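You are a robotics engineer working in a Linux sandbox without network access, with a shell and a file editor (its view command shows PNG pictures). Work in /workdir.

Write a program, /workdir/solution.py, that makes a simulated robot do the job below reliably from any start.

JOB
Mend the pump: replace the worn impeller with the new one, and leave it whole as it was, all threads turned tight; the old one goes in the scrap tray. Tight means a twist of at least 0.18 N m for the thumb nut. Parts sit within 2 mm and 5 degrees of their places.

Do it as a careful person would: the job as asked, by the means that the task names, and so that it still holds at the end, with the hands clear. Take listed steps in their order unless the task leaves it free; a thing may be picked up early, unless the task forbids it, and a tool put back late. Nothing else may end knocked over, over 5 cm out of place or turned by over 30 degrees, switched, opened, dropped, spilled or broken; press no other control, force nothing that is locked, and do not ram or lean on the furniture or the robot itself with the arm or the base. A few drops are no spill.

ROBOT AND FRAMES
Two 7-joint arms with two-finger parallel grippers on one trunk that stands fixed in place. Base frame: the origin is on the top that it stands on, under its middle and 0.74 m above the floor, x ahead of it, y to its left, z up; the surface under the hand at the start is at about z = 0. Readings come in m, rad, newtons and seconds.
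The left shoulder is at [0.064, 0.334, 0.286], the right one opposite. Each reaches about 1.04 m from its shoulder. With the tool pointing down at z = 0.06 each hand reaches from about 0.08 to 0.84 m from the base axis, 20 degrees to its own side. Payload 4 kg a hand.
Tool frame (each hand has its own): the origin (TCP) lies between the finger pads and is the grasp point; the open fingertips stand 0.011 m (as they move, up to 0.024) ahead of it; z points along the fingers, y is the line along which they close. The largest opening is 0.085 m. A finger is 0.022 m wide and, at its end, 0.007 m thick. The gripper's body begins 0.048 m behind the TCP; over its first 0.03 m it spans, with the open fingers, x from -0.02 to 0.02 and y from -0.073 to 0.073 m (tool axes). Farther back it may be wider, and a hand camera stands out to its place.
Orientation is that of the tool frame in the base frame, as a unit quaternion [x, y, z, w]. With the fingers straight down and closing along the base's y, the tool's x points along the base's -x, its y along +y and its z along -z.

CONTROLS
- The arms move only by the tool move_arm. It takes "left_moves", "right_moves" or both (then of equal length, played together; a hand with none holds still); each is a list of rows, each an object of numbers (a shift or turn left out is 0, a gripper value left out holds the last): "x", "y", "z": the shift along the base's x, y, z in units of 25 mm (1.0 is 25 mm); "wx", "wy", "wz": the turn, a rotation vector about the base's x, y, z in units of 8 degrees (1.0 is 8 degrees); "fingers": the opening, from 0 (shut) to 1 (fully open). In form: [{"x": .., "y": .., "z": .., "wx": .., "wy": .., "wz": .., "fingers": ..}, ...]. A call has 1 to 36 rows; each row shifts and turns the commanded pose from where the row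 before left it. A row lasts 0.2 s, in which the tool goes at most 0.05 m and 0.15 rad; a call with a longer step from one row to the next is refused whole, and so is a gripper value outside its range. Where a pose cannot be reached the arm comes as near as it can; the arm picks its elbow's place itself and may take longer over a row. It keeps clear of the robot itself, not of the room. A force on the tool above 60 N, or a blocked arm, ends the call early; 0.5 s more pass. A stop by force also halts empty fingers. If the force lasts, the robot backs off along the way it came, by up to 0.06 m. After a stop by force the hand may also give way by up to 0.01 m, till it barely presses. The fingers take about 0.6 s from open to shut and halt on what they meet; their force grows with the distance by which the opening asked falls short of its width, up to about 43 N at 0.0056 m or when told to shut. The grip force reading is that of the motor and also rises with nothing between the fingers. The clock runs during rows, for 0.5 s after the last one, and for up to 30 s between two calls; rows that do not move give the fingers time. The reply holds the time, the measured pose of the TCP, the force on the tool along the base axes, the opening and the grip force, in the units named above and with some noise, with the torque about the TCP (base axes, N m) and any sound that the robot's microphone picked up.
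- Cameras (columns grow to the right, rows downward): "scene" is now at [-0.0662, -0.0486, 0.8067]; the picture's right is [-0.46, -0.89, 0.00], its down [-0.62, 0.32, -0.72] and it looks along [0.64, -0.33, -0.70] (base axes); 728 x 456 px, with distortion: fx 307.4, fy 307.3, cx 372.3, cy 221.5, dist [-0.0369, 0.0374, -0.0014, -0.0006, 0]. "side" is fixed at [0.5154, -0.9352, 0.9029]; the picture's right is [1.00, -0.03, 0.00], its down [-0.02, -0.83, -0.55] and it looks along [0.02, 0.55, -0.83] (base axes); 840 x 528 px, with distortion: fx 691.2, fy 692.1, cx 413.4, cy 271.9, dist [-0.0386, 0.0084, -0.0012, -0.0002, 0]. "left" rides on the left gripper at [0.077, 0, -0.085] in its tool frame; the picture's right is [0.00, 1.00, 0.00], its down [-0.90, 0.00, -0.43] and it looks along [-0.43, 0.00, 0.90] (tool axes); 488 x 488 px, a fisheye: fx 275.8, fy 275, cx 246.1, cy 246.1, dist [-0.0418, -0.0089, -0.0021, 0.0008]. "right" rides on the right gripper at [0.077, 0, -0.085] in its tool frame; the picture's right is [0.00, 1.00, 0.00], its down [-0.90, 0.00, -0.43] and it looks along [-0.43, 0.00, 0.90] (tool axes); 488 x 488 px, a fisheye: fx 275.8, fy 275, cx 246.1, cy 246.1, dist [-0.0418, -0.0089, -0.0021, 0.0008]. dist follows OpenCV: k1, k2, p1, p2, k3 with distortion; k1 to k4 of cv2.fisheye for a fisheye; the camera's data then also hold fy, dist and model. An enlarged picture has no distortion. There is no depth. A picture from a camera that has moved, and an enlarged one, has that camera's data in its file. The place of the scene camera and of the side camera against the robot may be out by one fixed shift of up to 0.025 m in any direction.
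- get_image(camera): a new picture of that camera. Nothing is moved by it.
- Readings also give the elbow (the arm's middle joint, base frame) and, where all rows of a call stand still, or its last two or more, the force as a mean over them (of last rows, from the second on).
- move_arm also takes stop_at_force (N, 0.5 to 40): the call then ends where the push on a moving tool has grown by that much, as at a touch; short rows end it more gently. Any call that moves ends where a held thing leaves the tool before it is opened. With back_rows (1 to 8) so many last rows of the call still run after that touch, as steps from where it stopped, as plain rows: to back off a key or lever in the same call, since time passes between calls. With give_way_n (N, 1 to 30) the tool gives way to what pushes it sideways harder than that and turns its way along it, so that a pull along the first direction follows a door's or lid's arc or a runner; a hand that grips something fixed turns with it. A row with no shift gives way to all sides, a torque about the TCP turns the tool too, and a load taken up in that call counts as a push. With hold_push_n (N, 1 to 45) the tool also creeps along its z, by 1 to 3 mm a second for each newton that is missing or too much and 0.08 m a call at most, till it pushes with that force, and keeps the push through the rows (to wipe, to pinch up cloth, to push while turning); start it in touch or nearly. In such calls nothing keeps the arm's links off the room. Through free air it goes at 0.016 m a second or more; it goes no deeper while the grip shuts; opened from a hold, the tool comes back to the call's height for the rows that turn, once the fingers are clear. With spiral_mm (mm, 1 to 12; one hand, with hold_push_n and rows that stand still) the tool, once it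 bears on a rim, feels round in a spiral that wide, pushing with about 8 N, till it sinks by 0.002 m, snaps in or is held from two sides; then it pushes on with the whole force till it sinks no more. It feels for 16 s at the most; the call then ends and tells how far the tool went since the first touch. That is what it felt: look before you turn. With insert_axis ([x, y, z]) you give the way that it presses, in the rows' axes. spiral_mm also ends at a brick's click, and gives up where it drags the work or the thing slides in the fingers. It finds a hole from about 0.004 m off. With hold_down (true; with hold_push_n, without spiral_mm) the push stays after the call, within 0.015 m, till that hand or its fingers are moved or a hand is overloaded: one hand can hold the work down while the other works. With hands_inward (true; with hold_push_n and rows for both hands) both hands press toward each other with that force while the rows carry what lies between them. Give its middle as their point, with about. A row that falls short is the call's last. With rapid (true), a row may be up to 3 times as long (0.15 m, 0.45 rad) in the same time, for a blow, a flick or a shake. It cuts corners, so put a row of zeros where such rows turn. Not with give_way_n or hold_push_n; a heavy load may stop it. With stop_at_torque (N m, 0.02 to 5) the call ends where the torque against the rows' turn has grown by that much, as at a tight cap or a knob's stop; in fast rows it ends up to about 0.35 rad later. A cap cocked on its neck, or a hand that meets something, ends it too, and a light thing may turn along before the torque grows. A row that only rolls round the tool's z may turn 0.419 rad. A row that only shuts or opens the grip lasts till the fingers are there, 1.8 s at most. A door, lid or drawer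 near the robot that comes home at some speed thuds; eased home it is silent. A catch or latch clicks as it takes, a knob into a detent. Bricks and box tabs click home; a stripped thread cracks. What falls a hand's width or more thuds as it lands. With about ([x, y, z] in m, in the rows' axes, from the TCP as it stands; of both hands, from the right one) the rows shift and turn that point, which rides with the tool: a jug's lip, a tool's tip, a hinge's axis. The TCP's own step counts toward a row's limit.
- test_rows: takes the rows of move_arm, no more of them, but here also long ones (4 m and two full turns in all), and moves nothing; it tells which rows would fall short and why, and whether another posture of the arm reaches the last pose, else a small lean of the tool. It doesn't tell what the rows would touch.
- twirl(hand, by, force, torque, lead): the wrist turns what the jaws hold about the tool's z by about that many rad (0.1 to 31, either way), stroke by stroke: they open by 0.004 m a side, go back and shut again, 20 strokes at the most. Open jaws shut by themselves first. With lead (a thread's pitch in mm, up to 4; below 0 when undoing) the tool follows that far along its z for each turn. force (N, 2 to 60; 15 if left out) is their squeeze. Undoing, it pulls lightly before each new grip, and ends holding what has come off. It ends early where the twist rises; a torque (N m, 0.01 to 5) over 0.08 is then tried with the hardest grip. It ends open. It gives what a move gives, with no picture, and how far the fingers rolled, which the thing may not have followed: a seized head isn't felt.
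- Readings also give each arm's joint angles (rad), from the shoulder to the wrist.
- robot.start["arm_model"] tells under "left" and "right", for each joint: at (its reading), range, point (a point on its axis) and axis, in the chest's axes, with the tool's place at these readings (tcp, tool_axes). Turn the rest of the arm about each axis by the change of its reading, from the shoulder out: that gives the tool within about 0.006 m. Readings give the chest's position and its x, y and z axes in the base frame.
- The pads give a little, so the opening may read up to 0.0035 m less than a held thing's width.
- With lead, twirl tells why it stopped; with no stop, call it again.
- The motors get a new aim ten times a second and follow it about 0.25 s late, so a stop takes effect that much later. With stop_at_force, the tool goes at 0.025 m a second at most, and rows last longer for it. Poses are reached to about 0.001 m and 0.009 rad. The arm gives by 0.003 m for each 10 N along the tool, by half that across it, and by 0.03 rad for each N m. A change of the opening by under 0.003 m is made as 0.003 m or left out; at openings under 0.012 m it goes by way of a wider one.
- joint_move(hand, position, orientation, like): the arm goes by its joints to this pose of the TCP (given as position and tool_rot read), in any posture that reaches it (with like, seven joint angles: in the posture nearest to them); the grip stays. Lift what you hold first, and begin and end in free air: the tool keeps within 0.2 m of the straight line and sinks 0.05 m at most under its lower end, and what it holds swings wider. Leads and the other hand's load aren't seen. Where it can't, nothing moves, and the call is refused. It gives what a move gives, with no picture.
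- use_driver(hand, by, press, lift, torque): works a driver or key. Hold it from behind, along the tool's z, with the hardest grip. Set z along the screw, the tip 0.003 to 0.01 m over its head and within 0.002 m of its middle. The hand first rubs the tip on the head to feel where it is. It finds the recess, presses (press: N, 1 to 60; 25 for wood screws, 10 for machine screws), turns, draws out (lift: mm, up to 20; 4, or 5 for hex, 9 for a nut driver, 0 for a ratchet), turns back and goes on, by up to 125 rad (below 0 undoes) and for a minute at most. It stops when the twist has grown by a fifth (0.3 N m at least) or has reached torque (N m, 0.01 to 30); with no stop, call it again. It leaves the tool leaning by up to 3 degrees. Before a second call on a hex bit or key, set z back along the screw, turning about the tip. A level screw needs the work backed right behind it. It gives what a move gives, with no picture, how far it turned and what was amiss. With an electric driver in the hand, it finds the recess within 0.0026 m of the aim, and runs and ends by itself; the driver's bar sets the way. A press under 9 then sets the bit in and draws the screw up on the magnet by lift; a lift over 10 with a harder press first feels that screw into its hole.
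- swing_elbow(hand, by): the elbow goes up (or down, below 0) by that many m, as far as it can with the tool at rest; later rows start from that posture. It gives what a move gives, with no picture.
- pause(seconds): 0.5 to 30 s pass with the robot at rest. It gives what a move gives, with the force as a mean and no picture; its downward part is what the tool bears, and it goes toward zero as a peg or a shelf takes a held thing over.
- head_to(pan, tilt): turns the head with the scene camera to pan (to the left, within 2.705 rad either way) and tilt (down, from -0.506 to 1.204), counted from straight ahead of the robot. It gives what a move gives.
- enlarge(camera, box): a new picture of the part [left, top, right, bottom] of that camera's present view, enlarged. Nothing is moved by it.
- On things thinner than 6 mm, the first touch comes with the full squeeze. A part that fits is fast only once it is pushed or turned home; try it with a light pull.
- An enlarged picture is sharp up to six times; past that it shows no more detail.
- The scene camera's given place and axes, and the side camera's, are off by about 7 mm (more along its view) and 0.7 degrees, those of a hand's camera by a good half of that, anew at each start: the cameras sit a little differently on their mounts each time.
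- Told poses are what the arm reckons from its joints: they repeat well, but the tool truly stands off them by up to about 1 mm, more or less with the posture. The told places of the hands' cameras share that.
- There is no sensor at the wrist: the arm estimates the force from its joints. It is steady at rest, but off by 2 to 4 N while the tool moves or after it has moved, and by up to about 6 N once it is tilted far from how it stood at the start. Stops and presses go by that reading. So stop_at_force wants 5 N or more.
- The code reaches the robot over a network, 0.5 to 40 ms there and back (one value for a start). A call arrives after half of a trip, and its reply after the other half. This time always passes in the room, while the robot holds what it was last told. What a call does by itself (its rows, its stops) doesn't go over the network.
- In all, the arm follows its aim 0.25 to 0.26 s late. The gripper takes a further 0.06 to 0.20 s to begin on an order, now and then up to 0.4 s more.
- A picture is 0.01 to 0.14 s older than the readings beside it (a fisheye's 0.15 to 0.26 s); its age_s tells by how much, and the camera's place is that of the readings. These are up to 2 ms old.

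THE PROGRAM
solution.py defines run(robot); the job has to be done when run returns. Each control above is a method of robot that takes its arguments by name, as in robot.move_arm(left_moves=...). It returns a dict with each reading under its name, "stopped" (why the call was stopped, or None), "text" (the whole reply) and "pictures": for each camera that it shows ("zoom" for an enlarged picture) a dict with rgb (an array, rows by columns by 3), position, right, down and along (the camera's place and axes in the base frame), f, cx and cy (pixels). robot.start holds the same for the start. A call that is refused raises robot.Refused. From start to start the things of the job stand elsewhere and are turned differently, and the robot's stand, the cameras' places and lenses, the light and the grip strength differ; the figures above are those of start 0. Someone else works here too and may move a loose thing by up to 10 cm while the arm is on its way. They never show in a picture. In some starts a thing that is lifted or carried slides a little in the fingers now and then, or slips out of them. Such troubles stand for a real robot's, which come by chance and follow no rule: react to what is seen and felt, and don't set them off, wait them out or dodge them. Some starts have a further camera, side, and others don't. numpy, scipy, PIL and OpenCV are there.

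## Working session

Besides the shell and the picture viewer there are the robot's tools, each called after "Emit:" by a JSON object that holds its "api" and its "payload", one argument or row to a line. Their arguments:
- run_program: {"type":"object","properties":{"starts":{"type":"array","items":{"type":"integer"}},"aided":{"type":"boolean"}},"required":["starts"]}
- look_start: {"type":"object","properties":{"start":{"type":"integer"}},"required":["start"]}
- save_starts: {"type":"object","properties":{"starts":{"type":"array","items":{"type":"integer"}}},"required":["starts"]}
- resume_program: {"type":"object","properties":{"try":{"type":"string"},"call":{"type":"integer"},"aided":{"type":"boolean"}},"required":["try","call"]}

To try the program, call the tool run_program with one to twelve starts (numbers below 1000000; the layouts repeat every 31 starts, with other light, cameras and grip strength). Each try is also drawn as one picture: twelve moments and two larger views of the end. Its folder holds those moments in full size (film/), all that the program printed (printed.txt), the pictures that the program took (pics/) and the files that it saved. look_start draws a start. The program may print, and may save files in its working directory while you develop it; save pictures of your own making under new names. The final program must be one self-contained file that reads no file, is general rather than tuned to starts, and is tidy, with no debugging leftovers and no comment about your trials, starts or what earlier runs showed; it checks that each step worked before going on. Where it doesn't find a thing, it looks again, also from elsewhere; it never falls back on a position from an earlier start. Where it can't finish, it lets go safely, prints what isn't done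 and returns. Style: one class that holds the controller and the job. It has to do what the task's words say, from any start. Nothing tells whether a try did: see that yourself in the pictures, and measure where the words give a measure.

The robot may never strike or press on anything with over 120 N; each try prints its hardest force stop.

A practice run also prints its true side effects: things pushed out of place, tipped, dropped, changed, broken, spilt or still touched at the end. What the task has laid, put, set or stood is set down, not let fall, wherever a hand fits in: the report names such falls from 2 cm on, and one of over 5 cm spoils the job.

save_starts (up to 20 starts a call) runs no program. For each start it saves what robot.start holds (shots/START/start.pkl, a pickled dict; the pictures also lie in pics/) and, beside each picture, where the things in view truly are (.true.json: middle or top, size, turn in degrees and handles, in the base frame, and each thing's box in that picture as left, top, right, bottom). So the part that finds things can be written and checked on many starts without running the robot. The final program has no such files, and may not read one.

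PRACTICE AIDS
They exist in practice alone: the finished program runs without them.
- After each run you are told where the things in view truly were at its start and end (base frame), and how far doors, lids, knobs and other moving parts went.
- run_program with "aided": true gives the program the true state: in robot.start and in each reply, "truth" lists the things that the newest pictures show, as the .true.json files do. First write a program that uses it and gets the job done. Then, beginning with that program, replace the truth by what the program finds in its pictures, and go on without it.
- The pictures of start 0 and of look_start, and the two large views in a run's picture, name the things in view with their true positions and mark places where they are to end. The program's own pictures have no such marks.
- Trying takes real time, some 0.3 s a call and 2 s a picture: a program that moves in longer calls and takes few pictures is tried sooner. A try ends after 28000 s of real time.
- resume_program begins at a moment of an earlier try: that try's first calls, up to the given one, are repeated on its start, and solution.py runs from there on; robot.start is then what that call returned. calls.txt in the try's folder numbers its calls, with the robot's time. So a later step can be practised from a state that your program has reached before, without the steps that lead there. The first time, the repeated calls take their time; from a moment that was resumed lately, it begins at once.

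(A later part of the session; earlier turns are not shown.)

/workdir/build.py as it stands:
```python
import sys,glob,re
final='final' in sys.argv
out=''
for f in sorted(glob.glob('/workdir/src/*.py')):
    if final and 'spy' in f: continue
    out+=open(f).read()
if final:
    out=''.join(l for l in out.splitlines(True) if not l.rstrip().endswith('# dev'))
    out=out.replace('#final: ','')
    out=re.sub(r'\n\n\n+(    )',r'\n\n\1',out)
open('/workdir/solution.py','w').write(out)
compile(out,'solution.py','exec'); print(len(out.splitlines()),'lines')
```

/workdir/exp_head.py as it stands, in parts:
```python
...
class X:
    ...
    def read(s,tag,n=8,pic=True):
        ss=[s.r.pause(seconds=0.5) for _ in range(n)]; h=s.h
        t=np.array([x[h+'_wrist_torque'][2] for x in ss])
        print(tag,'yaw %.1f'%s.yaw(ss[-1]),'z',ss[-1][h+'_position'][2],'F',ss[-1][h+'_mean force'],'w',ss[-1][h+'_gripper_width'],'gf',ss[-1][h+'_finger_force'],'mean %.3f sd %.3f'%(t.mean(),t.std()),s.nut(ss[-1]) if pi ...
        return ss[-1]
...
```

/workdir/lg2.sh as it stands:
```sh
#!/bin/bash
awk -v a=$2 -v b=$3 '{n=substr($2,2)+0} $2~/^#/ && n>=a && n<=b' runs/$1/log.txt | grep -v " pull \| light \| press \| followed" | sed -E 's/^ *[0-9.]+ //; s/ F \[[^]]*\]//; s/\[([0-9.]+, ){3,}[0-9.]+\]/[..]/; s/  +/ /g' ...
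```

Emit:
{"api": "run_program", "payload": {
  "starts": [2,3,4,9,11,12,17,21,24,30],
  "aided": true
}}

```text
start 2: the program ran to its end; ended at 1034 s after 739 calls; force stops 0; side effects: none; picture: runs/034_start2/film.png
truly, at the start (base frame, m): pump gasket middle [0.524, 0.523, 0.074], turned 45.0 degrees; pump housing middle [0.512, 0.534, 0.107], turned 45.0 degrees; new impeller middle [0.412, 0.385, 0.013], turned -32.0 degrees; thumb nut middle [0.498, 0.478, 0.116], turned 45.0 degrees; thumb nut middle [0.568, 0.549, 0.116], turned 45.0 degrees; scrap tray top [0.652, 0.659, 0.004], turned 37.0 degrees; pump leaflet middle [0.288, 0.644, 0.133], turned 49.0 degrees; scrap tray middle [0.652, 0.659, 0.013], turned 37.0 degrees
truly, at the end (base frame, m): pump gasket middle [0.524, 0.523, 0.074], turned 45.0 degrees; pump housing middle [0.512, 0.534, 0.107], turned 45.0 degrees; new impeller middle [0.524, 0.523, 0.093], turned -32.0 degrees; thumb nut middle [0.498, 0.478, 0.116], turned -124.0 degrees; thumb nut middle [0.568, 0.549, 0.116], turned 27.0 degrees; worn impeller middle [0.628, 0.657, 0.017], turned 46.0 degrees; scrap tray top [0.652, 0.659, 0.004], turned 37.0 degrees; scrap tray middle [0.652, 0.659, 0.013], turned 37.0 degrees; pump leaflet middle [0.288, 0.644, 0.133], turned 49.0 degrees
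#244 SLIP second nut; #248 FIND second nut; #500 LEANING second nut; #537 LEANING second nut; #568 LEANING second nut; #582 SHORT

start 3: the program ran to its end; ended at 856 s after 621 calls; force stops 0; side effects: none; picture: runs/034_start3/film.png
truly, at the start (base frame, m): pump gasket middle [0.523, -0.453, 0.074], turned -45.0 degrees; pump housing middle [0.534, -0.442, 0.107], turned -45.0 degrees; new impeller middle [0.398, -0.325, 0.013], turned -112.0 degrees; thumb nut middle [0.478, -0.427, 0.116], turned -45.0 degrees; thumb nut middle [0.549, -0.498, 0.116], turned -45.0 degrees; scrap tray top [0.63, -0.612, 0.004], turned -55.0 degrees; pump leaflet middle [0.656, -0.201, 0.133], turned -33.0 degrees
truly, at the end (base frame, m): pump gasket middle [0.523, -0.453, 0.074], turned -45.0 degrees; pump housing middle [0.534, -0.442, 0.107], turned -45.0 degrees; new impeller middle [0.523, -0.453, 0.093], turned -112.0 degrees; thumb nut middle [0.478, -0.427, 0.116], turned 105.0 degrees; thumb nut middle [0.549, -0.498, 0.116], turned -96.0 degrees; worn impeller middle [0.61, -0.601, 0.017], turned -46.0 degrees; scrap tray top [0.631, -0.612, 0.004], turned -55.0 degrees; scrap tray middle [0.631, -0.612, 0.013], turned -55.0 degrees; pump leaflet middle [0.656, -0.201, 0.133], turned -33.0 degrees

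start 4: the program ran to its end; ended at 861 s after 646 calls; force stops 0; side effects: none; picture: runs/034_start4/film.png
truly, at the start (base frame, m): pump gasket middle [0.558, -0.489, 0.074], turned -45.0 degrees; pump housing middle [0.569, -0.477, 0.107], turned -45.0 degrees; new impeller middle [0.501, -0.319, 0.013], turned 19.0 degrees; thumb nut middle [0.513, -0.462, 0.116], turned -45.0 degrees; thumb nut middle [0.584, -0.533, 0.116], turned -45.0 degrees; scrap tray top [0.658, -0.633, 0.004], turned -43.0 degrees; scrap tray middle [0.658, -0.633, 0.013], turned -43.0 degrees
truly, at the end (base frame, m): pump gasket middle [0.558, -0.489, 0.074], turned -45.0 degrees; pump housing middle [0.569, -0.477, 0.107], turned -45.0 degrees; new impeller middle [0.558, -0.489, 0.093], turned 19.0 degrees; thumb nut middle [0.513, -0.462, 0.116], turned 69.0 degrees; thumb nut middle [0.584, -0.533, 0.116], turned 102.0 degrees; worn impeller middle [0.636, -0.623, 0.017], turned -46.0 degrees; scrap tray top [0.658, -0.633, 0.004], turned -43.0 degrees; scrap tray middle [0.658, -0.633, 0.013], turned -43.0 degrees; pump leaflet middle [0.759, -0.26, 0.133], turned -37.0 degrees
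#359 SLIP housing; #384 SLID housing

start 9: the program ran to its end; ended at 847 s after 625 calls; force stops 0; side effects: none; picture: runs/034_start9/film.png
truly, at the start (base frame, m): pump gasket middle [0.523, -0.453, 0.074], turned -45.0 degrees; pump housing middle [0.534, -0.442, 0.107], turned -45.0 degrees; new impeller middle [0.426, -0.345, 0.013], turned 101.0 degrees; thumb nut middle [0.478, -0.427, 0.116], turned -45.0 degrees; thumb nut middle [0.549, -0.498, 0.116], turned -45.0 degrees; scrap tray top [0.693, -0.58, 0.004], turned -62.0 degrees
truly, at the end (base frame, m): pump gasket middle [0.522, -0.453, 0.074], turned -45.0 degrees; pump housing middle [0.534, -0.442, 0.107], turned -45.0 degrees; new impeller middle [0.523, -0.453, 0.093], turned 101.0 degrees; thumb nut middle [0.478, -0.427, 0.116], turned 80.0 degrees; thumb nut middle [0.549, -0.498, 0.116], turned 73.0 degrees; worn impeller middle [0.677, -0.565, 0.017], turned -45.0 degrees; scrap tray top [0.693, -0.58, 0.004], turned -62.0 degrees; scrap tray middle [0.693, -0.58, 0.013], turned -62.0 degrees; pump leaflet middle [0.751, -0.244, 0.133], turned -50.0 degrees

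start 11: the program ran to its end; ended at 977 s after 706 calls; force stops 0; side effects: none; picture: runs/034_start11/film.png
truly, at the start (base frame, m): pump gasket middle [0.523, -0.453, 0.074], turned -45.0 degrees; pump housing middle [0.534, -0.442, 0.107], turned -45.0 degrees; new impeller middle [0.381, -0.293, 0.013], turned 89.0 degrees; thumb nut middle [0.478, -0.427, 0.116], turned -45.0 degrees; thumb nut middle [0.549, -0.498, 0.116], turned -45.0 degrees; scrap tray top [0.662, -0.626, 0.004], turned -39.0 degrees; pump leaflet middle [0.68, -0.246, 0.133], turned -50.0 degrees
truly, at the end (base frame, m): pump gasket middle [0.522, -0.454, 0.074], turned -45.0 degrees; pump housing middle [0.534, -0.442, 0.107], turned -45.0 degrees; new impeller middle [0.523, -0.453, 0.093], turned 75.0 degrees; thumb nut middle [0.478, -0.427, 0.116], turned 70.0 degrees; thumb nut middle [0.549, -0.498, 0.116], turned 120.0 degrees; worn impeller middle [0.645, -0.616, 0.017], turned -45.0 degrees; scrap tray top [0.662, -0.627, 0.004], turned -39.0 degrees; scrap tray middle [0.662, -0.627, 0.013], turned -39.0 degrees; pump leaflet middle [0.68, -0.246, 0.133], turned -50.0 degrees
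#494 SLIP second nut; #506 LEANING second nut; #540 LEANING second nut

start 12: the program ran to its end; ended at 842 s after 617 calls; force stops 0; side effects: none; picture: runs/034_start12/film.png
truly, at the start (base frame, m): pump gasket middle [0.558, -0.418, 0.074], turned -45.0 degrees; pump housing middle [0.569, -0.406, 0.107], turned -45.0 degrees; new impeller middle [0.533, -0.564, 0.013], turned -157.0 degrees; thumb nut middle [0.513, -0.392, 0.116], turned -45.0 degrees; thumb nut middle [0.584, -0.462, 0.116], turned -45.0 degrees; scrap tray top [0.687, -0.546, 0.004], turned -53.0 degrees; pump leaflet middle [0.746, -0.247, 0.133], turned -55.0 degrees
truly, at the end (base frame, m): pump gasket middle [0.558, -0.418, 0.074], turned -45.0 degrees; pump housing middle [0.569, -0.407, 0.107], turned -45.0 degrees; new impeller middle [0.558, -0.418, 0.093], turned -157.0 degrees; thumb nut middle [0.513, -0.392, 0.116], turned 75.0 degrees; thumb nut middle [0.584, -0.462, 0.116], turned -98.0 degrees; worn impeller middle [0.669, -0.531, 0.017], turned -45.0 degrees; scrap tray top [0.687, -0.546, 0.004], turned -53.0 degrees; scrap tray middle [0.687, -0.546, 0.013], turned -53.0 degrees; pump leaflet middle [0.746, -0.247, 0.133], turned -55.0 degrees

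start 17: the program ran to its end; ended at 854 s after 638 calls; force stops 0; side effects: none; picture: runs/034_start17/film.png
truly, at the start (base frame, m): pump gasket middle [0.558, -0.418, 0.074], turned -45.0 degrees; pump housing middle [0.569, -0.406, 0.107], turned -45.0 degrees; new impeller middle [0.416, -0.405, 0.013], turned 67.0 degrees; thumb nut middle [0.513, -0.392, 0.116], turned -45.0 degrees; thumb nut middle [0.584, -0.462, 0.116], turned -45.0 degrees; scrap tray top [0.729, -0.574, 0.004], turned -60.0 degrees; pump leaflet middle [0.714, -0.197, 0.133], turned -45.0 degrees
truly, at the end (base frame, m): pump gasket middle [0.558, -0.418, 0.074], turned -45.0 degrees; pump housing middle [0.57, -0.407, 0.107], turned -45.0 degrees; new impeller middle [0.558, -0.418, 0.093], turned 120.0 degrees; thumb nut middle [0.513, -0.392, 0.116], turned 70.0 degrees; thumb nut middle [0.584, -0.462, 0.116], turned -94.0 degrees; worn impeller middle [0.713, -0.558, 0.017], turned -46.0 degrees; scrap tray top [0.729, -0.574, 0.004], turned -60.0 degrees; scrap tray middle [0.729, -0.574, 0.013], turned -60.0 degrees; pump leaflet middle [0.714, -0.197, 0.133], turned -45.0 degrees
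#311 FIND new impeller

start 21: the program ran to its end; ended at 890 s after 626 calls; force stops 0; side effects: none; picture: runs/034_start21/film.png
truly, at the start (base frame, m): pump gasket middle [0.523, -0.453, 0.074], turned -45.0 degrees; pump housing middle [0.534, -0.442, 0.107], turned -45.0 degrees; new impeller middle [0.308, -0.404, 0.013], turned -72.0 degrees; thumb nut middle [0.478, -0.427, 0.116], turned -45.0 degrees; thumb nut middle [0.549, -0.498, 0.116], turned -45.0 degrees; scrap tray top [0.74, -0.558, 0.004], turned -48.0 degrees
truly, at the end (base frame, m): pump gasket middle [0.523, -0.453, 0.074], turned -45.0 degrees; pump housing middle [0.534, -0.442, 0.107], turned -45.0 degrees; new impeller middle [0.523, -0.453, 0.093], turned -73.0 degrees; thumb nut middle [0.478, -0.427, 0.116], turned -99.0 degrees; thumb nut middle [0.549, -0.498, 0.116], turned -93.0 degrees; worn impeller middle [0.718, -0.548, 0.017], turned -46.0 degrees; scrap tray top [0.741, -0.558, 0.004], turned -48.0 degrees; pump leaflet middle [0.686, -0.263, 0.133], turned -48.0 degrees; scrap tray middle [0.741, -0.558, 0.013], turned -48.0 degrees
#337 FIND housing

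start 24: the program ran to its end; ended at 855 s after 620 calls; force stops 0; side effects: none; picture: runs/034_start24/film.png
truly, at the start (base frame, m): pump gasket middle [0.593, -0.453, 0.074], turned -45.0 degrees; pump housing middle [0.605, -0.442, 0.107], turned -45.0 degrees; new impeller middle [0.551, -0.313, 0.013], turned -167.0 degrees; thumb nut middle [0.549, -0.427, 0.116], turned -45.0 degrees; thumb nut middle [0.619, -0.498, 0.116], turned -45.0 degrees; scrap tray top [0.623, -0.621, 0.004], turned -147.0 degrees
truly, at the end (base frame, m): pump gasket middle [0.593, -0.453, 0.074], turned -45.0 degrees; pump housing middle [0.605, -0.442, 0.107], turned -45.0 degrees; new impeller middle [0.593, -0.453, 0.093], turned -167.0 degrees; thumb nut middle [0.549, -0.427, 0.116], turned 77.0 degrees; thumb nut middle [0.619, -0.498, 0.116], turned -92.0 degrees; worn impeller middle [0.603, -0.625, 0.017], turned -46.0 degrees; scrap tray top [0.623, -0.621, 0.004], turned -147.0 degrees; scrap tray middle [0.623, -0.621, 0.013], turned -147.0 degrees; pump leaflet middle [0.839, -0.361, 0.133], turned -37.0 degrees

start 30: the program ran to its end; ended at 837 s after 632 calls; force stops 0; side effects: none; picture: runs/034_start30/film.png
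truly, at the start (base frame, m): pump gasket middle [0.523, -0.453, 0.074], turned -45.0 degrees; pump housing middle [0.534, -0.442, 0.107], turned -45.0 degrees; new impeller middle [0.421, -0.298, 0.013], turned 50.0 degrees; thumb nut middle [0.478, -0.427, 0.116], turned -45.0 degrees; thumb nut middle [0.549, -0.498, 0.116], turned -45.0 degrees; scrap tray top [0.682, -0.565, 0.004], turned -29.0 degrees; pump leaflet middle [0.677, -0.239, 0.133], turned -29.0 degrees; scrap tray middle [0.682, -0.565, 0.013], turned -29.0 degrees
truly, at the end (base frame, m): pump gasket middle [0.523, -0.453, 0.074], turned -45.0 degrees; pump housing middle [0.534, -0.442, 0.107], turned -45.0 degrees; new impeller middle [0.523, -0.453, 0.093], turned 51.0 degrees; thumb nut middle [0.478, -0.427, 0.116], turned 72.0 degrees; thumb nut middle [0.549, -0.498, 0.116], turned 62.0 degrees; worn impeller middle [0.659, -0.56, 0.017], turned -46.0 degrees; scrap tray top [0.682, -0.565, 0.004], turned -29.0 degrees; scrap tray middle [0.682, -0.565, 0.013], turned -29.0 degrees; pump leaflet middle [0.677, -0.239, 0.133], turned -29.0 degrees
```

```bash
cd /workdir; for s in 2 3 4 9 11 12 17 21 24 30; do echo -n "$s: "; grep -h "followed" runs/034_start$s/log.txt | awk '{printf "%s ", $4}'; echo -n " | snap: "; grep -h "press" runs/034_start$s/log.txt | tail -1 | cut -c1-200; done; cat runs/034_start*/printed.txt; ./lg2.sh 034_start2 240 600 150 | grep -v "light\|pull\|test" | head -70
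```

```text
2: 12.09 3.4  | snap:  476.9 #348 press | [524.5 522.1 119. ] yaw -45 F [-8.8 -5.4 32.1] w 13.5 j7 -1.63 el [0.33 0.35 0.61] heard: snap 
3: 11.02 12.39  | snap:  463.8 #336 press | [ 523.2 -453.   118.6] yaw 45 F [-8.   3.8 29.5] w 14.1 j7 -1.534 el [ 0.34 -0.25  0.59] heard: snap 
4: 9.21 11.82  | snap:  450.7 #341 press | [ 558.8 -487.9  120.1] yaw 45 F [-5.2  2.4 19.3] w 14.1 j7 -1.548 el [ 0.36 -0.29  0.57] heard: snap 
9: 14.6 10.5  | snap:  461.3 #339 press | [ 522.6 -452.8  118.7] yaw 45 F [-5.7 -1.3 19.7] w 13.6 j7 -1.457 el [ 0.35 -0.23  0.57] heard: snap 
11: 10.27 11.16  | snap:  460.4 #340 press | [ 523.2 -451.7  118.7] yaw 45 F [-5.9  2.2 17.1] w 14.0 j7 -1.614 el [ 0.34 -0.27  0.6 ] heard: snap 
12: 7.16 8.21  | snap:  445.9 #332 press | [ 557.9 -418.8  118.5] yaw 45 F [-3.6  2.3 17.9] w 13.9 j7 -1.752 el [ 0.34 -0.27  0.6 ] heard: snap 
17: 13.31 12.46  | snap:  470.0 #353 press | [ 558.5 -417.3  118. ] yaw 45 F [-12.1   2.6  37.9] w 14.0 j7 -1.988 el [ 0.32 -0.33  0.61] heard: snap 
21: 5.33 12.58  | snap:  456.0 #325 press | [ 524.8 -451.5  118.6] yaw 45 F [-4.2  1.9 18.4] w 14.0 j7 -1.461 el [ 0.35 -0.23  0.57] heard: snap 
24: 13.4 11.1  | snap:  472.3 #335 press | [ 593.9 -452.8  118.5] yaw 45 F [-7.9  3.5 27.7] w 13.7 j7 -1.609 el [ 0.38 -0.26  0.55] heard: snap 
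30: 4.95 1.8  | snap:  452.4 #346 press | [ 522.5 -453.1  118.4] yaw 45 F [-9.4  0.9 33. ] w 14.1 j7 -1.981 el [ 0.3  -0.36  0.63] heard: snap 
#494 SLIP second nut; #506 LEANING second nut; #540 LEANING second nut

#311 FIND new impeller
#244 SLIP second nut; #248 FIND second nut; #500 LEANING second nut; #537 LEANING second nut; #568 LEANING second nut; #582 SHORT
#337 FIND housing



#359 SLIP housing; #384 SLID housing

#241 held second nut [-0.0, -0.0, 23.8] -> [0.34, -0.31, 23.21] [-0.06, 0.19] 0.98 | [683.6 514.9 113.5] yaw -45 w 26.0 j7 -1.628 el [0.45 0.31 0.45] 
#243 under 101 0 | [683.6 514.9 113.5] yaw -45 w 26.0 j7 -1.628 el [0.45 0.31 0.45] 
#244 . | [684. 514.5 43.1] yaw -45 w 0.0 j7 -1.593 el [0.46 0.31 0.42] stopped in row 4 (left hand): the held thing left the tool; the commanded p
#244 SLIP second nut [[ 108.1 -118.5 19.9] tilt 0.3 yaw 15.4] | [684. 514.5 43.1] yaw -45 w 0.0 j7 -1.593 el [0.46 0.31 0.42] stopped in row 4 (left h
#248 sight second nut [[ 109.2 -117.2 0. ] tilt 0.0 yaw 45.2] 0.0 [0.0, 0.0] | [683.8 514.7 73.1] yaw -45 w 36.7 j7 -1.611 el [0.45 0.31 0.44] 
#248 FIND second nut | [683.8 514.7 73.1] yaw -45 w 36.7 j7 -1.611 el [0.45 0.31 0.44] 
#252 find second nut 0.83 [[ 106.6 -168.5 0. ] tilt 0.0 yaw -44.9] | [683. 515. 269.7] yaw -45 w 85.3 j7 -1.751 el [0.41 0.34 0.52] 
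#254 sight second nut [[ 107.6 -170.2 14.4] tilt 179.9 yaw 41.5] 0.88 [..] | [683. 515. 269.7] yaw -45 w 85.3 j7 -1.751 el [0.41 0.34 0.52] 
#255 grasp housing 0 12.79 | [683. 515. 269.7] yaw -45 w 85.3 j7 -1.751 el [0.41 0.34 0.52] 
#257 ELBOW | [683. 514.8 269.6] yaw -45 w 85.3 j7 -1.894 el [0.38 0.38 0.55] 
#262 sight housing [[ 0.2 0.1 75.2] tilt 0.1 yaw 0.1] 0.84 [0.84] | [522.6 522.2 179.9] yaw -45 w 42.5 j7 -1.667 el [0.3 0.35 0.63] 
#266 grip housing | [523.6 522.8 134.6] yaw -45 w 28.0 j7 -1.635 el [0.32 0.35 0.62] 
#278 held housing [-0.33, 0.0, 59.44] -> [0.28, -0.34, 59.59] [-0.29, -0.01] 0.83 | [430.7 274.6 149. ] yaw -16 w 28.0 j7 -2.665 el [0.2 0.23 0.67] 
#280 under 408 0 | [430.6 274.6 148.9] yaw -16 w 28.0 j7 -2.665 el [0.2 0.23 0.67] 
#282 touch [-0.64, 0.24, -0.05] | [430.9 274.8 59.6] yaw -15 w 28.0 j7 -2.503 el [0.27 0.22 0.63] stopped in row 12 (left hand): the force on the tool
#286 sight housing [[-240.4 -110.2 -0.2] tilt 0.2 yaw 30.1] 0.9 [0.9] | [431.3 275.4 104.4] yaw -15 w 38.7 j7 -2.581 el [0.23 0.22 0.65] 
#287 grasp worn impeller 0 11.2 | [431.3 275.4 104.4] yaw -15 w 38.7 j7 -2.581 el [0.23 0.22 0.65] 
#293 sight worn impeller [[ 0.4 -0.2 79.4] tilt 0.3 yaw -0.2] 0.87 [0.87] | [523.7 522.2 165.1] yaw -45 w 27.5 j7 -1.663 el [0.31 0.35 0.62] 
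#297 grip worn impeller | [524.3 522.4 118.9] yaw -45 w 14.0 j7 -1.628 el [0.33 0.36 0.61] 
#301 . | [524. 522.4 125.6] yaw -45 w 14.0 j7 -1.634 el [0.32 0.35 0.61] heard: pop 
#307 sight tray [[187.9 5.3 -1.4] tilt 0.2 yaw -8.0] 0.8 [0.8] | [628.6 656.7 113.2] yaw -45 w 14.0 j7 -1.62 el [0.4 0.46 0.5 ] 
#309 held worn impeller [0.24, 0.0, 39.48] -> [-0.19, -0.54, 39.76] [0.21, 0.11] 0.9 | [628.6 656.7 113.2] yaw -45 w 14.0 j7 -1.62 el [0.4 0.46 0.5 ] 
#311 touch [1.09, 0.05, -0.37] | [629.5 656.9 43.2] yaw -45 w 14.0 j7 -1.599 el [0.41 0.46 0.47] stopped in row 19 (left hand): the force on the tool 
#315 sight worn impeller [[169. 21.1 3.5] tilt 0.3 yaw 0.6] 0.89 [0.89] | [629. 656.7 102.8] yaw -45 w 25.3 j7 -1.618 el [0.4 0.46 0.5 ] 
#316 grasp new impeller 0 55.14 | [629.1 656.7 102.9] yaw -45 w 25.3 j7 -1.618 el [0.4 0.46 0.5 ] 
#322 sight new impeller [[-176.3 -18.6 -0.4] tilt 0.3 yaw 13.2] 0.94 [0.94] | [408.7 384.7 84.7] yaw -45 w 28.5 j7 -1.791 el [0.26 0.3 0.66] 
#326 grip new impeller | [410.9 384. 38.8] yaw -45 w 13.5 j7 -1.712 el [0.3 0.3 0.63] 
#332 seat [[ 0.2 -0.3 80. ] tilt 0.0 yaw 0.0] 0.76 | [522.7 521.9 157.7] yaw -45 w 13.5 j7 -1.644 el [0.31 0.35 0.62] 
#334 held new impeller [-0.25, -0.0, 39.25] -> [-0.19, -0.52, 39.42] [1.3, 0.26] 0.68 | [522.7 521.8 157.8] yaw -45 w 13.5 j7 -1.644 el [0.31 0.35 0.6
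#338 before [0.05, 0.11, 15.47] [1.2, 0.47] | [524.6 522. 135.9] yaw -45 w 13.5 j7 -1.648 el [0.32 0.34 0.61] 
#339 touch [0.45, 0.21, -0.03] | [525. 522.1 120.4] yaw -45 w 13.5 j7 -1.637 el [0.33 0.35 0.61] stopped in row 11 (left hand): the force on the tool 
#348 . | [524.5 522.1 119. ] yaw -45 w 13.5 j7 -1.63 el [0.33 0.35 0.61] heard: snap 
#353 seated new impeller [[ 0.4 -0.3 79.4] tilt 0.5 yaw 12.8] 0.89 | [524.6 522.3 161.7] yaw -45 w 25.5 j7 -1.662 el [0.31 0.34 0.62] 
#354 grasp housing 0 70.39 | [524.6 522.3 161.8] yaw -45 w 25.5 j7 -1.662 el [0.31 0.34 0.62] 
#360 sight housing [[-240.7 -110.3 0. ] tilt 0.3 yaw 30.1] 0.89 [0.89] | [430.4 274.8 104.3] yaw -15 w 42.5 j7 -2.539 el [0.23 0.21 0.65] 
#364 grip housing | [430.2 274.5 59.4] yaw -15 w 28.0 j7 -2.452 el [0.27 0.21 0.63] 
#370 seat [[ 0.2 -0.2 75. ] tilt 0.0 yaw 0.0] 0.68 | [522.3 522.3 206.9] yaw -45 w 27.5 j7 -1.639 el [0.3 0.34 0.63] 
#372 held housing [-0.55, -0.0, 59.38] -> [-0.44, -0.46, 59.3] [-0.94, 0.17] 0.79 | [522.2 522.3 206.8] yaw -45 w 27.5 j7 -1.639 el [0.3 0.34 0.63] 
#376 before [0.3, -0.08, 50.26] [0.15, 0.64] | [523.4 523.4 184.6] yaw -50 w 27.5 j7 -1.529 el [0.3 0.34 0.63] 
#377 touch [0.5, 0.02, 0.06] | [523.6 523.5 134.4] yaw -50 w 27.5 j7 -1.489 el [0.32 0.35 0.61] stopped in row 29 (left hand): the force on the tool c
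#383 sight housing [[ 0.4 -0.3 75.1] tilt 0.1 yaw 0.1] 0.84 [0.84] | [522.8 523.9 178.3] yaw -51 w 38.7 j7 -1.522 el [0.3 0.35 0.63] 
#384 grasp first nut 0 40.0 | [522.8 523.9 178.4] yaw -51 w 38.7 j7 -1.522 el [0.3 0.35 0.63] 
#390 sight first nut [[-138.5 -94.2 0.5] tilt 0.1 yaw 56.3] 0.96 [0.96] | [491.2 358.2 70.2] yaw -46 w 38.7 j7 -1.826 el [0.31 0.26 0.62] 
#394 grip first nut | [491.4 357.6 25.9] yaw -45 w 25.3 j7 -1.77 el [0.34 0.26 0.59] 
#400 seat [[-49.5 -14. 109. ] tilt 0.0 yaw -0.0] 0.78 | [496.8 477.6 173.1] yaw -45 w 25.3 j7 -1.676 el [0.28 0.31 0.64] 
#402 held first nut [-0.17, 0.0, 25.4] -> [-0.42, 0.0, 25.42] [0.03, -0.12] 0.93 | [496.7 477.6 173.1] yaw -45 w 25.3 j7 -1.676 el [0.28 0.31 0.64] 
#406 before [-0.2, 0.61, 10.92] [0.49, -0.24] | [497.8 478.3 151.4] yaw -45 w 25.3 j7 -1.655 el [0.29 0.32 0.64] 
#407 touch [-0.4, 0.81, -1.28] | [497.6 478.5 139.2] yaw -45 w 25.3 j7 -1.642 el [0.3 0.32 0.63] stopped in row 8 (left hand): the force on the tool c
#487 seated first nut [[-50. -13.3 109.5] tilt 0.0 yaw 8.2] 0.92 | [499. 476.9 132.9] yaw 135 w 35.5 j7 0.305 el [0.23 0.62 0.54] 
#489 grasp second nut 0 0.0 | [498.8 476.8 172.7] yaw 135 w 35.5 j7 0.356 el [0.22 0.61 0.56] 
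#491 ELBOW | [498.6 476.8 191.6] yaw 135 w 35.5 j7 0.974 el [0.23 0.43 0.66] 
#494 ELBOW | [720. 477.1 191.5] yaw -45 w 35.5 j7 -2.082 el [0.4 0.4 0.52] 
#498 sight second nut [[ 107.9 -170.2 14.7] tilt 179.9 yaw -21.6] 0.94 [..] | [720.3 477. 140.5] yaw -45 w 85.3 j7 -2.082 el [0.42 0.4 0.49] 
#500 LEANING second nut 0.03 54.0 12.0 1944 | [720.3 477. 140.5] yaw -45 w 85.3 j7 -2.082 el [0.42 0.4 0.49] 
#504 ELBOW | [701.6 502.7 199.8] yaw 127 w 85.3 j7 1.981 el [0.32 0.55 0.53] 
#508 grip second nut | [713.2 487. 24.2] yaw 126 w 25.3 j7 2.227 el [0.37 0.57 0.43] 
#517 held second nut [-0.96, -0.0, 14.85] -> [0.19, -0.35, 15.13] [-47.18, -0.12] 0.95 | [679.8 529.1 113.7] yaw -75 w 25.3 j7 -1.023 el [0.41 0.5 0.4
#519 under 101 0 | [679.8 529.1 113.7] yaw -75 w 25.3 j7 -1.023 el [0.41 0.5 0.45] 
#521 touch [0.82, -0.84, 1.02] | [680.6 528.7 26.3] yaw -75 w 25.3 j7 -0.942 el [0.42 0.51 0.4 ] stopped in row 12 (left hand): the force on the tool 
#525 sight second nut [[ 100.4 -127.7 13.5] tilt 90.1 yaw -126.2] 0.97 [..] | [673.7 554. 62.6] yaw -75 w 37.2 j7 -0.976 el [0.41 0.53 0.41] 
#525 grasp second nut 0 33.6 | [673.7 554. 62.6] yaw -75 w 37.2 j7 -0.976 el [0.41 0.53 0.41] 
#531 sight second nut [[ 108.4 -113.4 13.4] tilt 90.2 yaw 65.2] 0.95 [..] | [682.3 509. 147. ] yaw -45 w 85.3 j7 -1.773 el [0.42 0.34 0.5 ] 
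#531 grasp second nut 0 20.79 | [682.3 509. 147. ] yaw -45 w 85.3 j7 -1.773 el [0.42 0.34 0.5 ] 
#535 sight second nut [[ 108.3 -113.5 13.4] tilt 90.2 yaw 35.3] 0.97 [..] | [681.9 511. 146.3] yaw -45 w 85.3 j7 -1.77 el [0.42 0.34 0.5 ] 
#537 LEANING second nut 0.03 18.0 12.0 1944 | [681.9 511. 146.3] yaw -45 w 85.3 j7 -1.77 el [0.42 0.34 0.5 ] 
#543 grip second nut | [683.7 503.8 27.8] yaw -75 w 25.3 j7 -1.445 el [0.45 0.27 0.44] 
#551 held second nut [9.63, 0.0, 18.24] -> [10.48, -0.53, 14.49] [-54.8, -0.05] 0.83 | [680.8 520.7 115.4] yaw -75 w 24.8 j7 -1.037 el [0.4 0.5 0.46] 
#553 under 101 0 | [680.8 520.7 115.5] yaw -75 w 24.8 j7 -1.037 el [0.4 0.5 0.46] 
#555 touch [0.01, -0.28, 2.88] | [682.9 518.2 26.2] yaw -75 w 24.8 j7 -0.948 el [0.42 0.51 0.41] stopped in row 11 (left hand): the force on the tool 
#556 touch [-0.19, -0.28, 2.88] | [682.7 518.2 26.2] yaw -75 w 24.8 j7 -0.948 el [0.42 0.51 0.41] stopped in row 3 (left hand): the force on the tool 
```

View /workdir/runs/034_start2/film.png

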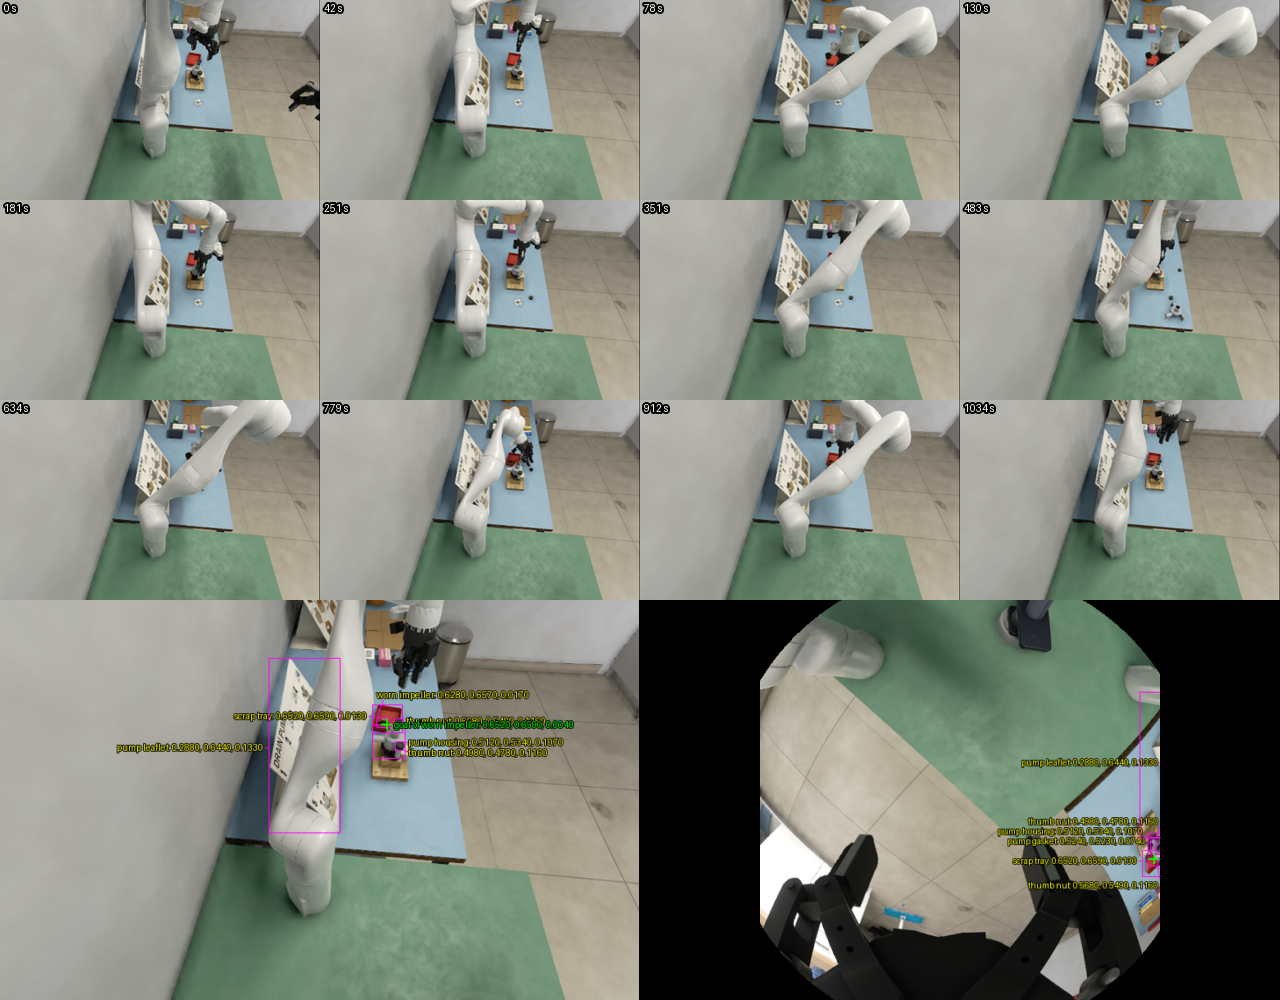

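```bash
cd /workdir && ls v | head -80; ls runs | head -30; ls runs/034_start3/pics | head -20
```

```text
a.txt
b.txt
m.png
o0.png
o1.png
o10.png
o11.png
o12.png
o13.png
o14.png
o15.png
o16.png
o17.png
o2.png
o3.png
o4.png
o5.png
o6.png
o7.png
o8.png
o9.png
ortho.png
scene0.png
scene12.png
scene24.png
side0.png
side12.png
side24.png
003_start0
004_start0
005_start0
006_start0
007_start0
008_start0
009_start0
010_start0
011_start0
012_start0
013_start0
014_start0
015_start0
016_start0
017_start1
017_start2
018_start2
019_start2
020_start2
021_start2
022_start2
023_start10
023_start11
023_start12
023_start13
023_start14
023_start3
023_start4
023_start5
023_start6
000_left.json
000_left.png
000_right.json
000_right.png
000_scene.json
000_scene.png
000_side.json
000_side.png
002_right.json
002_right.png
005_left.json
005_left.png
011_zoom.json
011_zoom.png
014_right.json
014_right.png
018_zoom.json
018_zoom.png
020_right.json
020_right.png
```

```bash
cd /workdir && ls runs/003_start0/pics runs/004_start0/pics | head -60; python3 - <<'E'
import cv2,numpy as np
ims=[cv2.imread(f'runs/034_start3/pics/{n}.png') for n in ('000_scene','000_side')]
print([i.shape for i in ims])
E
```

```text
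runs/003_start0/pics:
000_left.json
000_left.png
000_right.json
000_right.png
000_scene.json
000_scene.png
000_side.json
000_side.png
001_zoom.json
001_zoom.png
002_zoom.json
002_zoom.png
003_zoom.json
003_zoom.png
004_zoom.json
004_zoom.png
006_right.json
006_right.png
007_zoom.json
007_zoom.png

runs/004_start0/pics:
000_left.json
000_left.png
000_right.json
000_right.png
000_scene.json
000_scene.png
000_side.json
000_side.png
023_zoom.json
023_zoom.png
026_right.json
026_right.png
030_right.json
030_right.png
031_zoom.json
031_zoom.png
034_right.json
034_right.png
037_right.json
037_right.png
038_zoom.json
038_zoom.png
[(456, 728, 3), (528, 840, 3)]
```

View /workdir/runs/034_start3/pics/000_side.png

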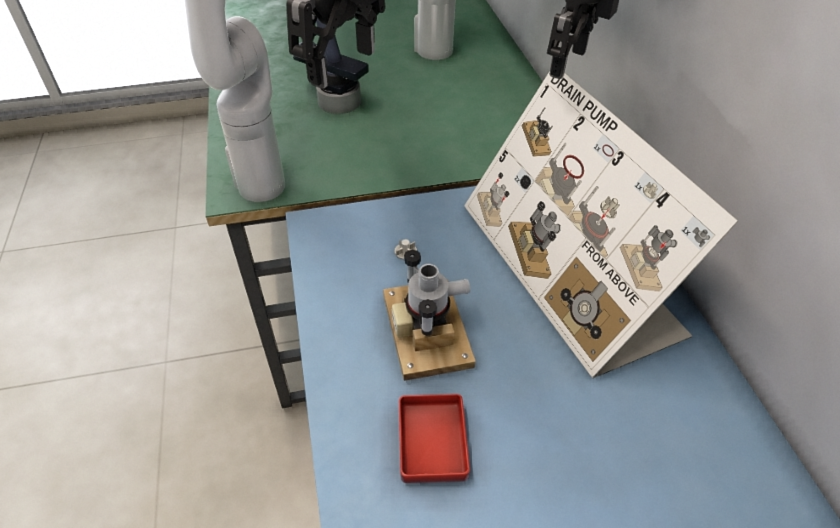

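```bash
cd /workdir && ls runs/033_start22 | grep -v "^f0" ; grep -l "DROP worn" runs/03[0-3]*/log.txt; python3 build.py final && cp solution.py /tmp/final_a.py && (python3 -m pyflakes solution.py || true); awk 'length>120' solution.py | wc -l; grep -n "dev\|self.log\|Spy\|print\|open(\|pickle\|traceback" solution.py; python3 - <<'E'
import ast,re,collections
src=open('/workdir/solution.py').read()
t=ast.parse(src)
names=[n.name for n in ast.walk(t) if isinstance(n,ast.FunctionDef)]
names+= [x.id for n in t.body if isinstance(n,ast.Assign) for tt in n.targets for x in ast.walk(tt) if isinstance(x,ast.Name)]
for n in names:
    if len(re.findall(r'\b'+n+r'\b',src))<2: print('unused',n)
for f in ast.walk(t):
    if isinstance(f,ast.FunctionDef):
        st={x.id for x in ast.walk(f) if isinstance(x,ast.Name) and isinstance(x.ctx,ast.Store)}|{a.arg for a in f.args.args}
        ld={x.id for x in ast.walk(f) if isinstance(x,ast.Name) and isinstance(x.ctx,ast.Load)}
        if st-ld-{'_'}: print(f.name,st-ld)
at=collections.Counter((x.attr,type(x.ctx).__name__) for x in ast.walk(t) if isinstance(x,ast.Attribute) and isinstance(x.value,ast.Name) and x.value.id=='self')
print([a for a,c in at if c=='Store' and (a,'Load') not in at])
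E
```

```text
calls.txt
film
film.png
log.txt
map.png
notes.pkl
pics
printed.txt
solution.py
state0.pkl
state1.pkl
state2.pkl
state3.pkl
state4.pkl
state5.pkl
state6.pkl
state7.pkl
state8.pkl
state9.pkl
trace.txt
runs/030_start0/log.txt
runs/030_start1/log.txt
runs/030_start6/log.txt
runs/030_start8/log.txt
runs/031_start0/log.txt
runs/031_start10/log.txt
runs/031_start12/log.txt
runs/031_start13/log.txt
runs/031_start15/log.txt
runs/031_start16/log.txt
runs/032_start12/log.txt
runs/032_start13/log.txt
runs/032_start15/log.txt
runs/032_start16/log.txt
runs/032_start17/log.txt
runs/032_start18/log.txt
runs/032_start19/log.txt
runs/033_start12/log.txt
runs/033_start13/log.txt
runs/033_start16/log.txt
runs/033_start24/log.txt
runs/033_start25/log.txt
runs/033_start26/log.txt
1565 lines
0
1560:            print(f"Stopped: {trouble}. Not done: " + ", ".join(f"{verb} the {name}" for verb, _, name in steps))
unused __init__
find {'score'}
[]
python3.13: No module named pyflakes
```

```bash
cd /workdir && sed -n 350,405p src/a_geom.py
```

```text
    return share, pose


# ---------------------------------------------------------------- searching a picture for a model

def tones(rgb):
    """Brightness and two hue values, on a scale on which a change of the light is a small shift."""
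    values = (np.log(rgb + 15) @ [[0.2, 1, -0.5], [0.2, 0, 1], [0.2, -1, -0.5]]).astype(np.float32)
    return cv2.GaussianBlur(values, (0, 0), 0.7) if values.ndim == 3 else values


def favour(seen, own, behind):
    """From -1 to 1: how far colours that are seen match one of `own` rather than `behind`, in shade or glare."""
    seen = tones(seen)
    errors = [np.min([(((seen - tones(np.hypot(colour, glare)) + [0.1, 0, 0]) / [0.25, 0.08, 0.08]) ** 2).sum(1)
                      + glare / 30 for glare in (0, 40, 70, 100, 130)], 0) for colour in (behind, *own)]
    return np.clip((np.minimum(errors[0], 25) - np.min(errors[1:], 0)) / 2, -1, 1)


def likeness(solids, pose, pic, ground, others=()):
    """From -1 to 1: how far the body's upper faces show its own colours rather than those of what is behind it."""
    eye, box = pic["pose"][:3, 3], project(pic, apply(pose, corners(solids)))
    pixels = np.dstack(np.meshgrid(*np.linspace(box.min(0), box.max(0), 50).T)).reshape(-1, 2)
    pixels = pixels[inside(pic, pixels)]
    if len(pixels) < 100:
        return 0.0
    rays = rays_of(pic, pixels)
    front, back = cast(eye, rays, [(solids, pose)]), cast(eye, rays, [*others, *pic["own"]])
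    back[1][back[3] < 0] = ground
    votes = favour(sample(pic["rgb"], pixels[None])[0], [front[1]], back[1])
    votes *= (front[0] < back[0]) & (front[2][:, 2] > 0.4)
    return votes.sum() / max(np.abs(votes).sum(), 50)


def evidence(solids, pic, ground, others):
    """The picture with, for each pixel from 0 to 1, how far it shows the body rather than the known things."""
    height, width = pic["rgb"].shape[:2]
    small = cv2.resize(pic["rgb"], (width // 2, height // 2), interpolation=cv2.INTER_AREA)
    pixels = np.indices(small.shape[1::-1]).T.reshape(-1, 2) * 2 + 0.5
    _, behind, _, owner = cast(pic["pose"][:3, 3], rays_of(pic, pixels), others)
    behind[owner < 0] = ground
    votes = favour(small.reshape(-1, 3), {part["colour"] for part in solids}, behind).astype(np.float32)
    return dict(pic, rgb=cv2.resize(np.maximum(votes, 0).reshape(small.shape[:2]), (width, height)))


def grid(middle, cell, count):
    """A level square of (2 * count + 1)^2 points; the first index runs along x."""
    x, y = np.mgrid[-count:count + 1, -count:count + 1] * cell
    return middle + np.dstack([x, y, 0 * x])


def colours_at(pic, points, others):
    """The picture's colours at a grid of points, and where these are in view and not hidden by known bodies."""
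    eye, flat = pic["pose"][:3, 3], points.reshape(-1, 3)
    pixels = project(pic, flat)
    shown = inside(pic, pixels) & (cast(eye, unit(flat - eye), [*others, *pic["own"]])[3] < 0)
```

```bash
cd /workdir && grep -H "SLIP worn" runs/0[0-2]*/log.txt runs/034*/log.txt | cut -c1-160; echo; for r in 033_start13 033_start16 033_start25 033_start26 032_start13 032_start15 032_start16 032_start18 032_start19; do echo "== $r"; grep "worn" runs/$r/log.txt | grep -A3 "SLIP worn" | cut -c1-125; done; sed -n 1,30p runs/033_start13/calls.txt | cut -c1-150 | head -5; tail -3 runs/033_start13/calls.txt | cut -c1-300
```

```text
runs/026_start2/log.txt: 516.2 #386 SLIP worn impeller [[ 68.8 -23.3 194.2] tilt 0.4 yaw -0.5] | [588.9 554.6 233.6] yaw -45 F [ 0.7 -0.4  0.2] w 0.0 j7 -1.587 
runs/029_start30/log.txt: 408.3 #304 SLIP worn impeller [[ 95.8  11.7 140.7] tilt 0.4 yaw -0.3] | [ 598.7 -513.2  180.1] yaw 45 F [-2.3  0.6  2.2] w 0.0 j7 -1.7

== 033_start13
 401.8 #285 SLIP worn impeller [[  0.5   0.3 153.3] tilt 0.3 yaw -0.3] | [ 594.4 -452.5  192.6] yaw 46 F [-0.9  0.7 -1. ] w 0
 404.9 #289 sight worn impeller [[ 0.2  0.1 80.3] tilt 0.3 yaw -2.7] 0.91 [0.91] | [ 594.3 -451.9  223.1] yaw 46 F [ 0.   0. 
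 404.9 #289 grasp worn impeller 0 11.2 | [ 594.3 -451.9  223.1] yaw 46 F [ 0.   0.  -1.1] w 24.9 j7 -1.66 el [ 0.35 -0.26  0.
 408.6 #293 sight worn impeller [[ 0.6  0.4 80.4] tilt 0.5 yaw -2.9] 0.9 [0.9] | [ 593.8 -452.   165.5] yaw 45 F [-0.5  0.8 -
== 033_start16
 383.2 #276 SLIP worn impeller [[ -0.5   0.3 151.2] tilt 0.3 yaw 0.2] | [ 522.6 -453.2  190.3] yaw 45 F [-1.6 -1.   0.2] w 0.
 386.0 #280 sight worn impeller [[-0.4  0.2 80.3] tilt 0.3 yaw -4.5] 0.9 [0.9] | [ 523.1 -453.   219.8] yaw 45 F [-0.1 -0.2  
 386.0 #280 grasp worn impeller 0 11.2 | [ 523.1 -453.   219.8] yaw 45 F [-0.1 -0.2  1.4] w 24.7 j7 -1.571 el [ 0.31 -0.24  0
 389.6 #284 sight worn impeller [[-0.6  0.1 80.5] tilt 0.4 yaw -4.8] 0.88 [0.88] | [ 522.6 -453.2  164.8] yaw 45 F [ 0.5 -0.8
== 033_start25
 439.2 #291 SLIP worn impeller [[205.1   7.4 150.6] tilt 2.7 yaw -0.3] | [ 671.2 -592.6  190.1] yaw 45 F [-1.8  0.1  1.7] w 0
 442.2 #295 sight worn impeller [[201.4 -10.2   4. ] tilt 0.0 yaw 20.8] 0.0 [0.0, 0.0] | [ 671.4 -592.1  219.9] yaw 45 F [0.3
 442.2 #295 FIND worn impeller | [ 671.4 -592.1  219.9] yaw 45 F [0.3 0.8 1.4] w 24.7 j7 -1.637 el [ 0.42 -0.38  0.5 ] 
 447.4 #299 find worn impeller 0.84 [[101.7 -14.6  20.7] tilt 127.0 yaw -55.2] | [ 673.8 -592.8  270.1] yaw 45 F [0.3 0.6 2.1
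== 033_start26
 418.5 #297 SLIP worn impeller [[117.5  40.7 153.3] tilt 8.3 yaw 0.1] | [ 699.  -507.9  192. ] yaw 45 F [ 0.5  1.  -1.3] w 0.
 421.6 #301 sight worn impeller [[118.5  42.7   0. ] tilt 0.0 yaw 47.6] 0.0 [0.0, 0.0] | [ 698.9 -507.3  221.6] yaw 45 F [-0.
 421.6 #301 FIND worn impeller | [ 698.9 -507.3  221.6] yaw 45 F [-0.1  2.1 -1.8] w 24.8 j7 -1.768 el [ 0.39 -0.33  0.54] 
 426.6 #305 find worn impeller 0.67 [[ 14.8 140.2  20.7] tilt 127.0 yaw -154.8] | [ 704.3 -508.4  269.6] yaw 45 F [1.2 1.4 0.
== 032_start13
 411.7 #287 SLIP worn impeller [[196.8  33.1 144.7] tilt 12.0 yaw -0.2] | [ 749.4 -564.4  183.9] yaw 45 F [-0.5 -0.3  0.4] w 
 414.8 #291 sight worn impeller [[195.2  30.7   4. ] tilt 0.0 yaw 3.9] 0.0 [0.0, 0.0] | [ 749.2 -564.8  213.6] yaw 45 F [ 0.5
 414.8 #291 FIND worn impeller | [ 749.2 -564.8  213.6] yaw 45 F [ 0.5 -0.5 -0.9] w 24.9 j7 -1.74 el [ 0.43 -0.37  0.48] 
 420.3 #295 find worn impeller 0.82 [[114.8   4.6  20.7] tilt 127.0 yaw -155.2] | [ 756.2 -567.8  270.2] yaw 45 F [ 0.7 -1.4 
== 032_start15
 503.5 #339 SLIP worn impeller [[ 75.1  11.3 143.4] tilt 4.4 yaw 0.3] | [ 651.9 -497.5  182.5] yaw 45 F [ 2.1 -2.2  0.3] w 0.
 506.7 #343 sight worn impeller [[69.2 14.  16. ] tilt 0.0 yaw 45.4] 0.0 [0.0, 0.01] | [ 651.8 -497.3  213. ] yaw 45 F [ 1.3 
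 506.7 #343 FIND worn impeller | [ 651.8 -497.3  213. ] yaw 45 F [ 1.3 -1.5  0.5] w 24.8 j7 -1.773 el [ 0.37 -0.33  0.57] 
 512.1 #347 find worn impeller 0.73 [[251.  131.8  20.7] tilt 127.0 yaw -15.1] | [ 654.5 -497.3  270.4] yaw 45 F [ 1.2 -0.2  
== 032_start16
 393.0 #281 SLIP worn impeller [[  0.5   0.3 141. ] tilt 0.3 yaw 0.2] | [ 522.9 -453.7  180.2] yaw 45 F [-1.  -0.8 -1.5] w 0.
 396.0 #285 sight worn impeller [[-0.4 -0.9 94. ] tilt 167.4 yaw 136.9] 0.78 [0.39, 0.78, 0.77, 0.72, 0.7, 0.73, 0.76, 0.33, 
 396.0 #285 grasp worn impeller 0 0.0 | [ 523.1 -453.6  209.8] yaw 45 F [-0.4 -1.1 -1.2] w 24.7 j7 -1.548 el [ 0.31 -0.24  0.
 406.4 #289 sight worn impeller [[-0.2 -0.7 93.7] tilt 169.5 yaw 30.0] 0.77 [0.73, 0.77, 0.75, 0.74, 0.69, 0.72, 0.72, 0.72, 
== 032_start18
 446.3 #292 SLIP worn impeller [[  0.7  -0.8 112.8] tilt 0.2 yaw -0.1] | [ 559.8 -488.5  152.2] yaw 45 F [ 0.8  1.  -2.7] w 0
 449.2 #296 sight worn impeller [[-0.5  0.1 80.5] tilt 0.3 yaw 2.6] 0.92 [0.92] | [ 559.5 -488.1  181.8] yaw 45 F [ 0.4  0.6 
 449.2 #296 grasp worn impeller 0 11.2 | [ 559.5 -488.1  181.8] yaw 45 F [ 0.4  0.6 -3.1] w 24.8 j7 -1.524 el [ 0.35 -0.27  0
 452.8 #300 sight worn impeller [[-0.6  0.3 80.4] tilt 0.5 yaw 2.6] 0.9 [0.9] | [ 558.  -487.9  164.8] yaw 45 F [-0.3  1.4 -2
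== 032_start19
 419.8 #299 SLIP worn impeller [[ 90.2  -0.9 141.4] tilt 0.1 yaw 0.0] | [ 620.7 -483.1  181.6] yaw 45 F [ 0.8  2.1 -2.6] w 0.
 422.8 #303 sight worn impeller [[91.1 11.6  0. ] tilt 0.0 yaw -14.9] 0.0 [0.0, 0.0] | [ 620.9 -482.9  212.2] yaw 45 F [ 2.4 
 422.8 #303 FIND worn impeller | [ 620.9 -482.9  212.2] yaw 45 F [ 2.4  0.6 -1.7] w 25.0 j7 -1.775 el [ 0.36 -0.32  0.58] 
 427.8 #307 find worn impeller 0.84 [[204.8 123.6   0. ] tilt 0.0 yaw 44.9] | [ 621.2 -482.7  270.6] yaw 45 F [-0.2  0.5 -0.5
1 1.1 s pause
2 1.1 s get_image
3 6.2 s pause
4 6.2 s get_image
5 12.3 s move_arm
672 909.7 s move_arm
673 910.6 s move_arm
674 912.0 s move_arm
```

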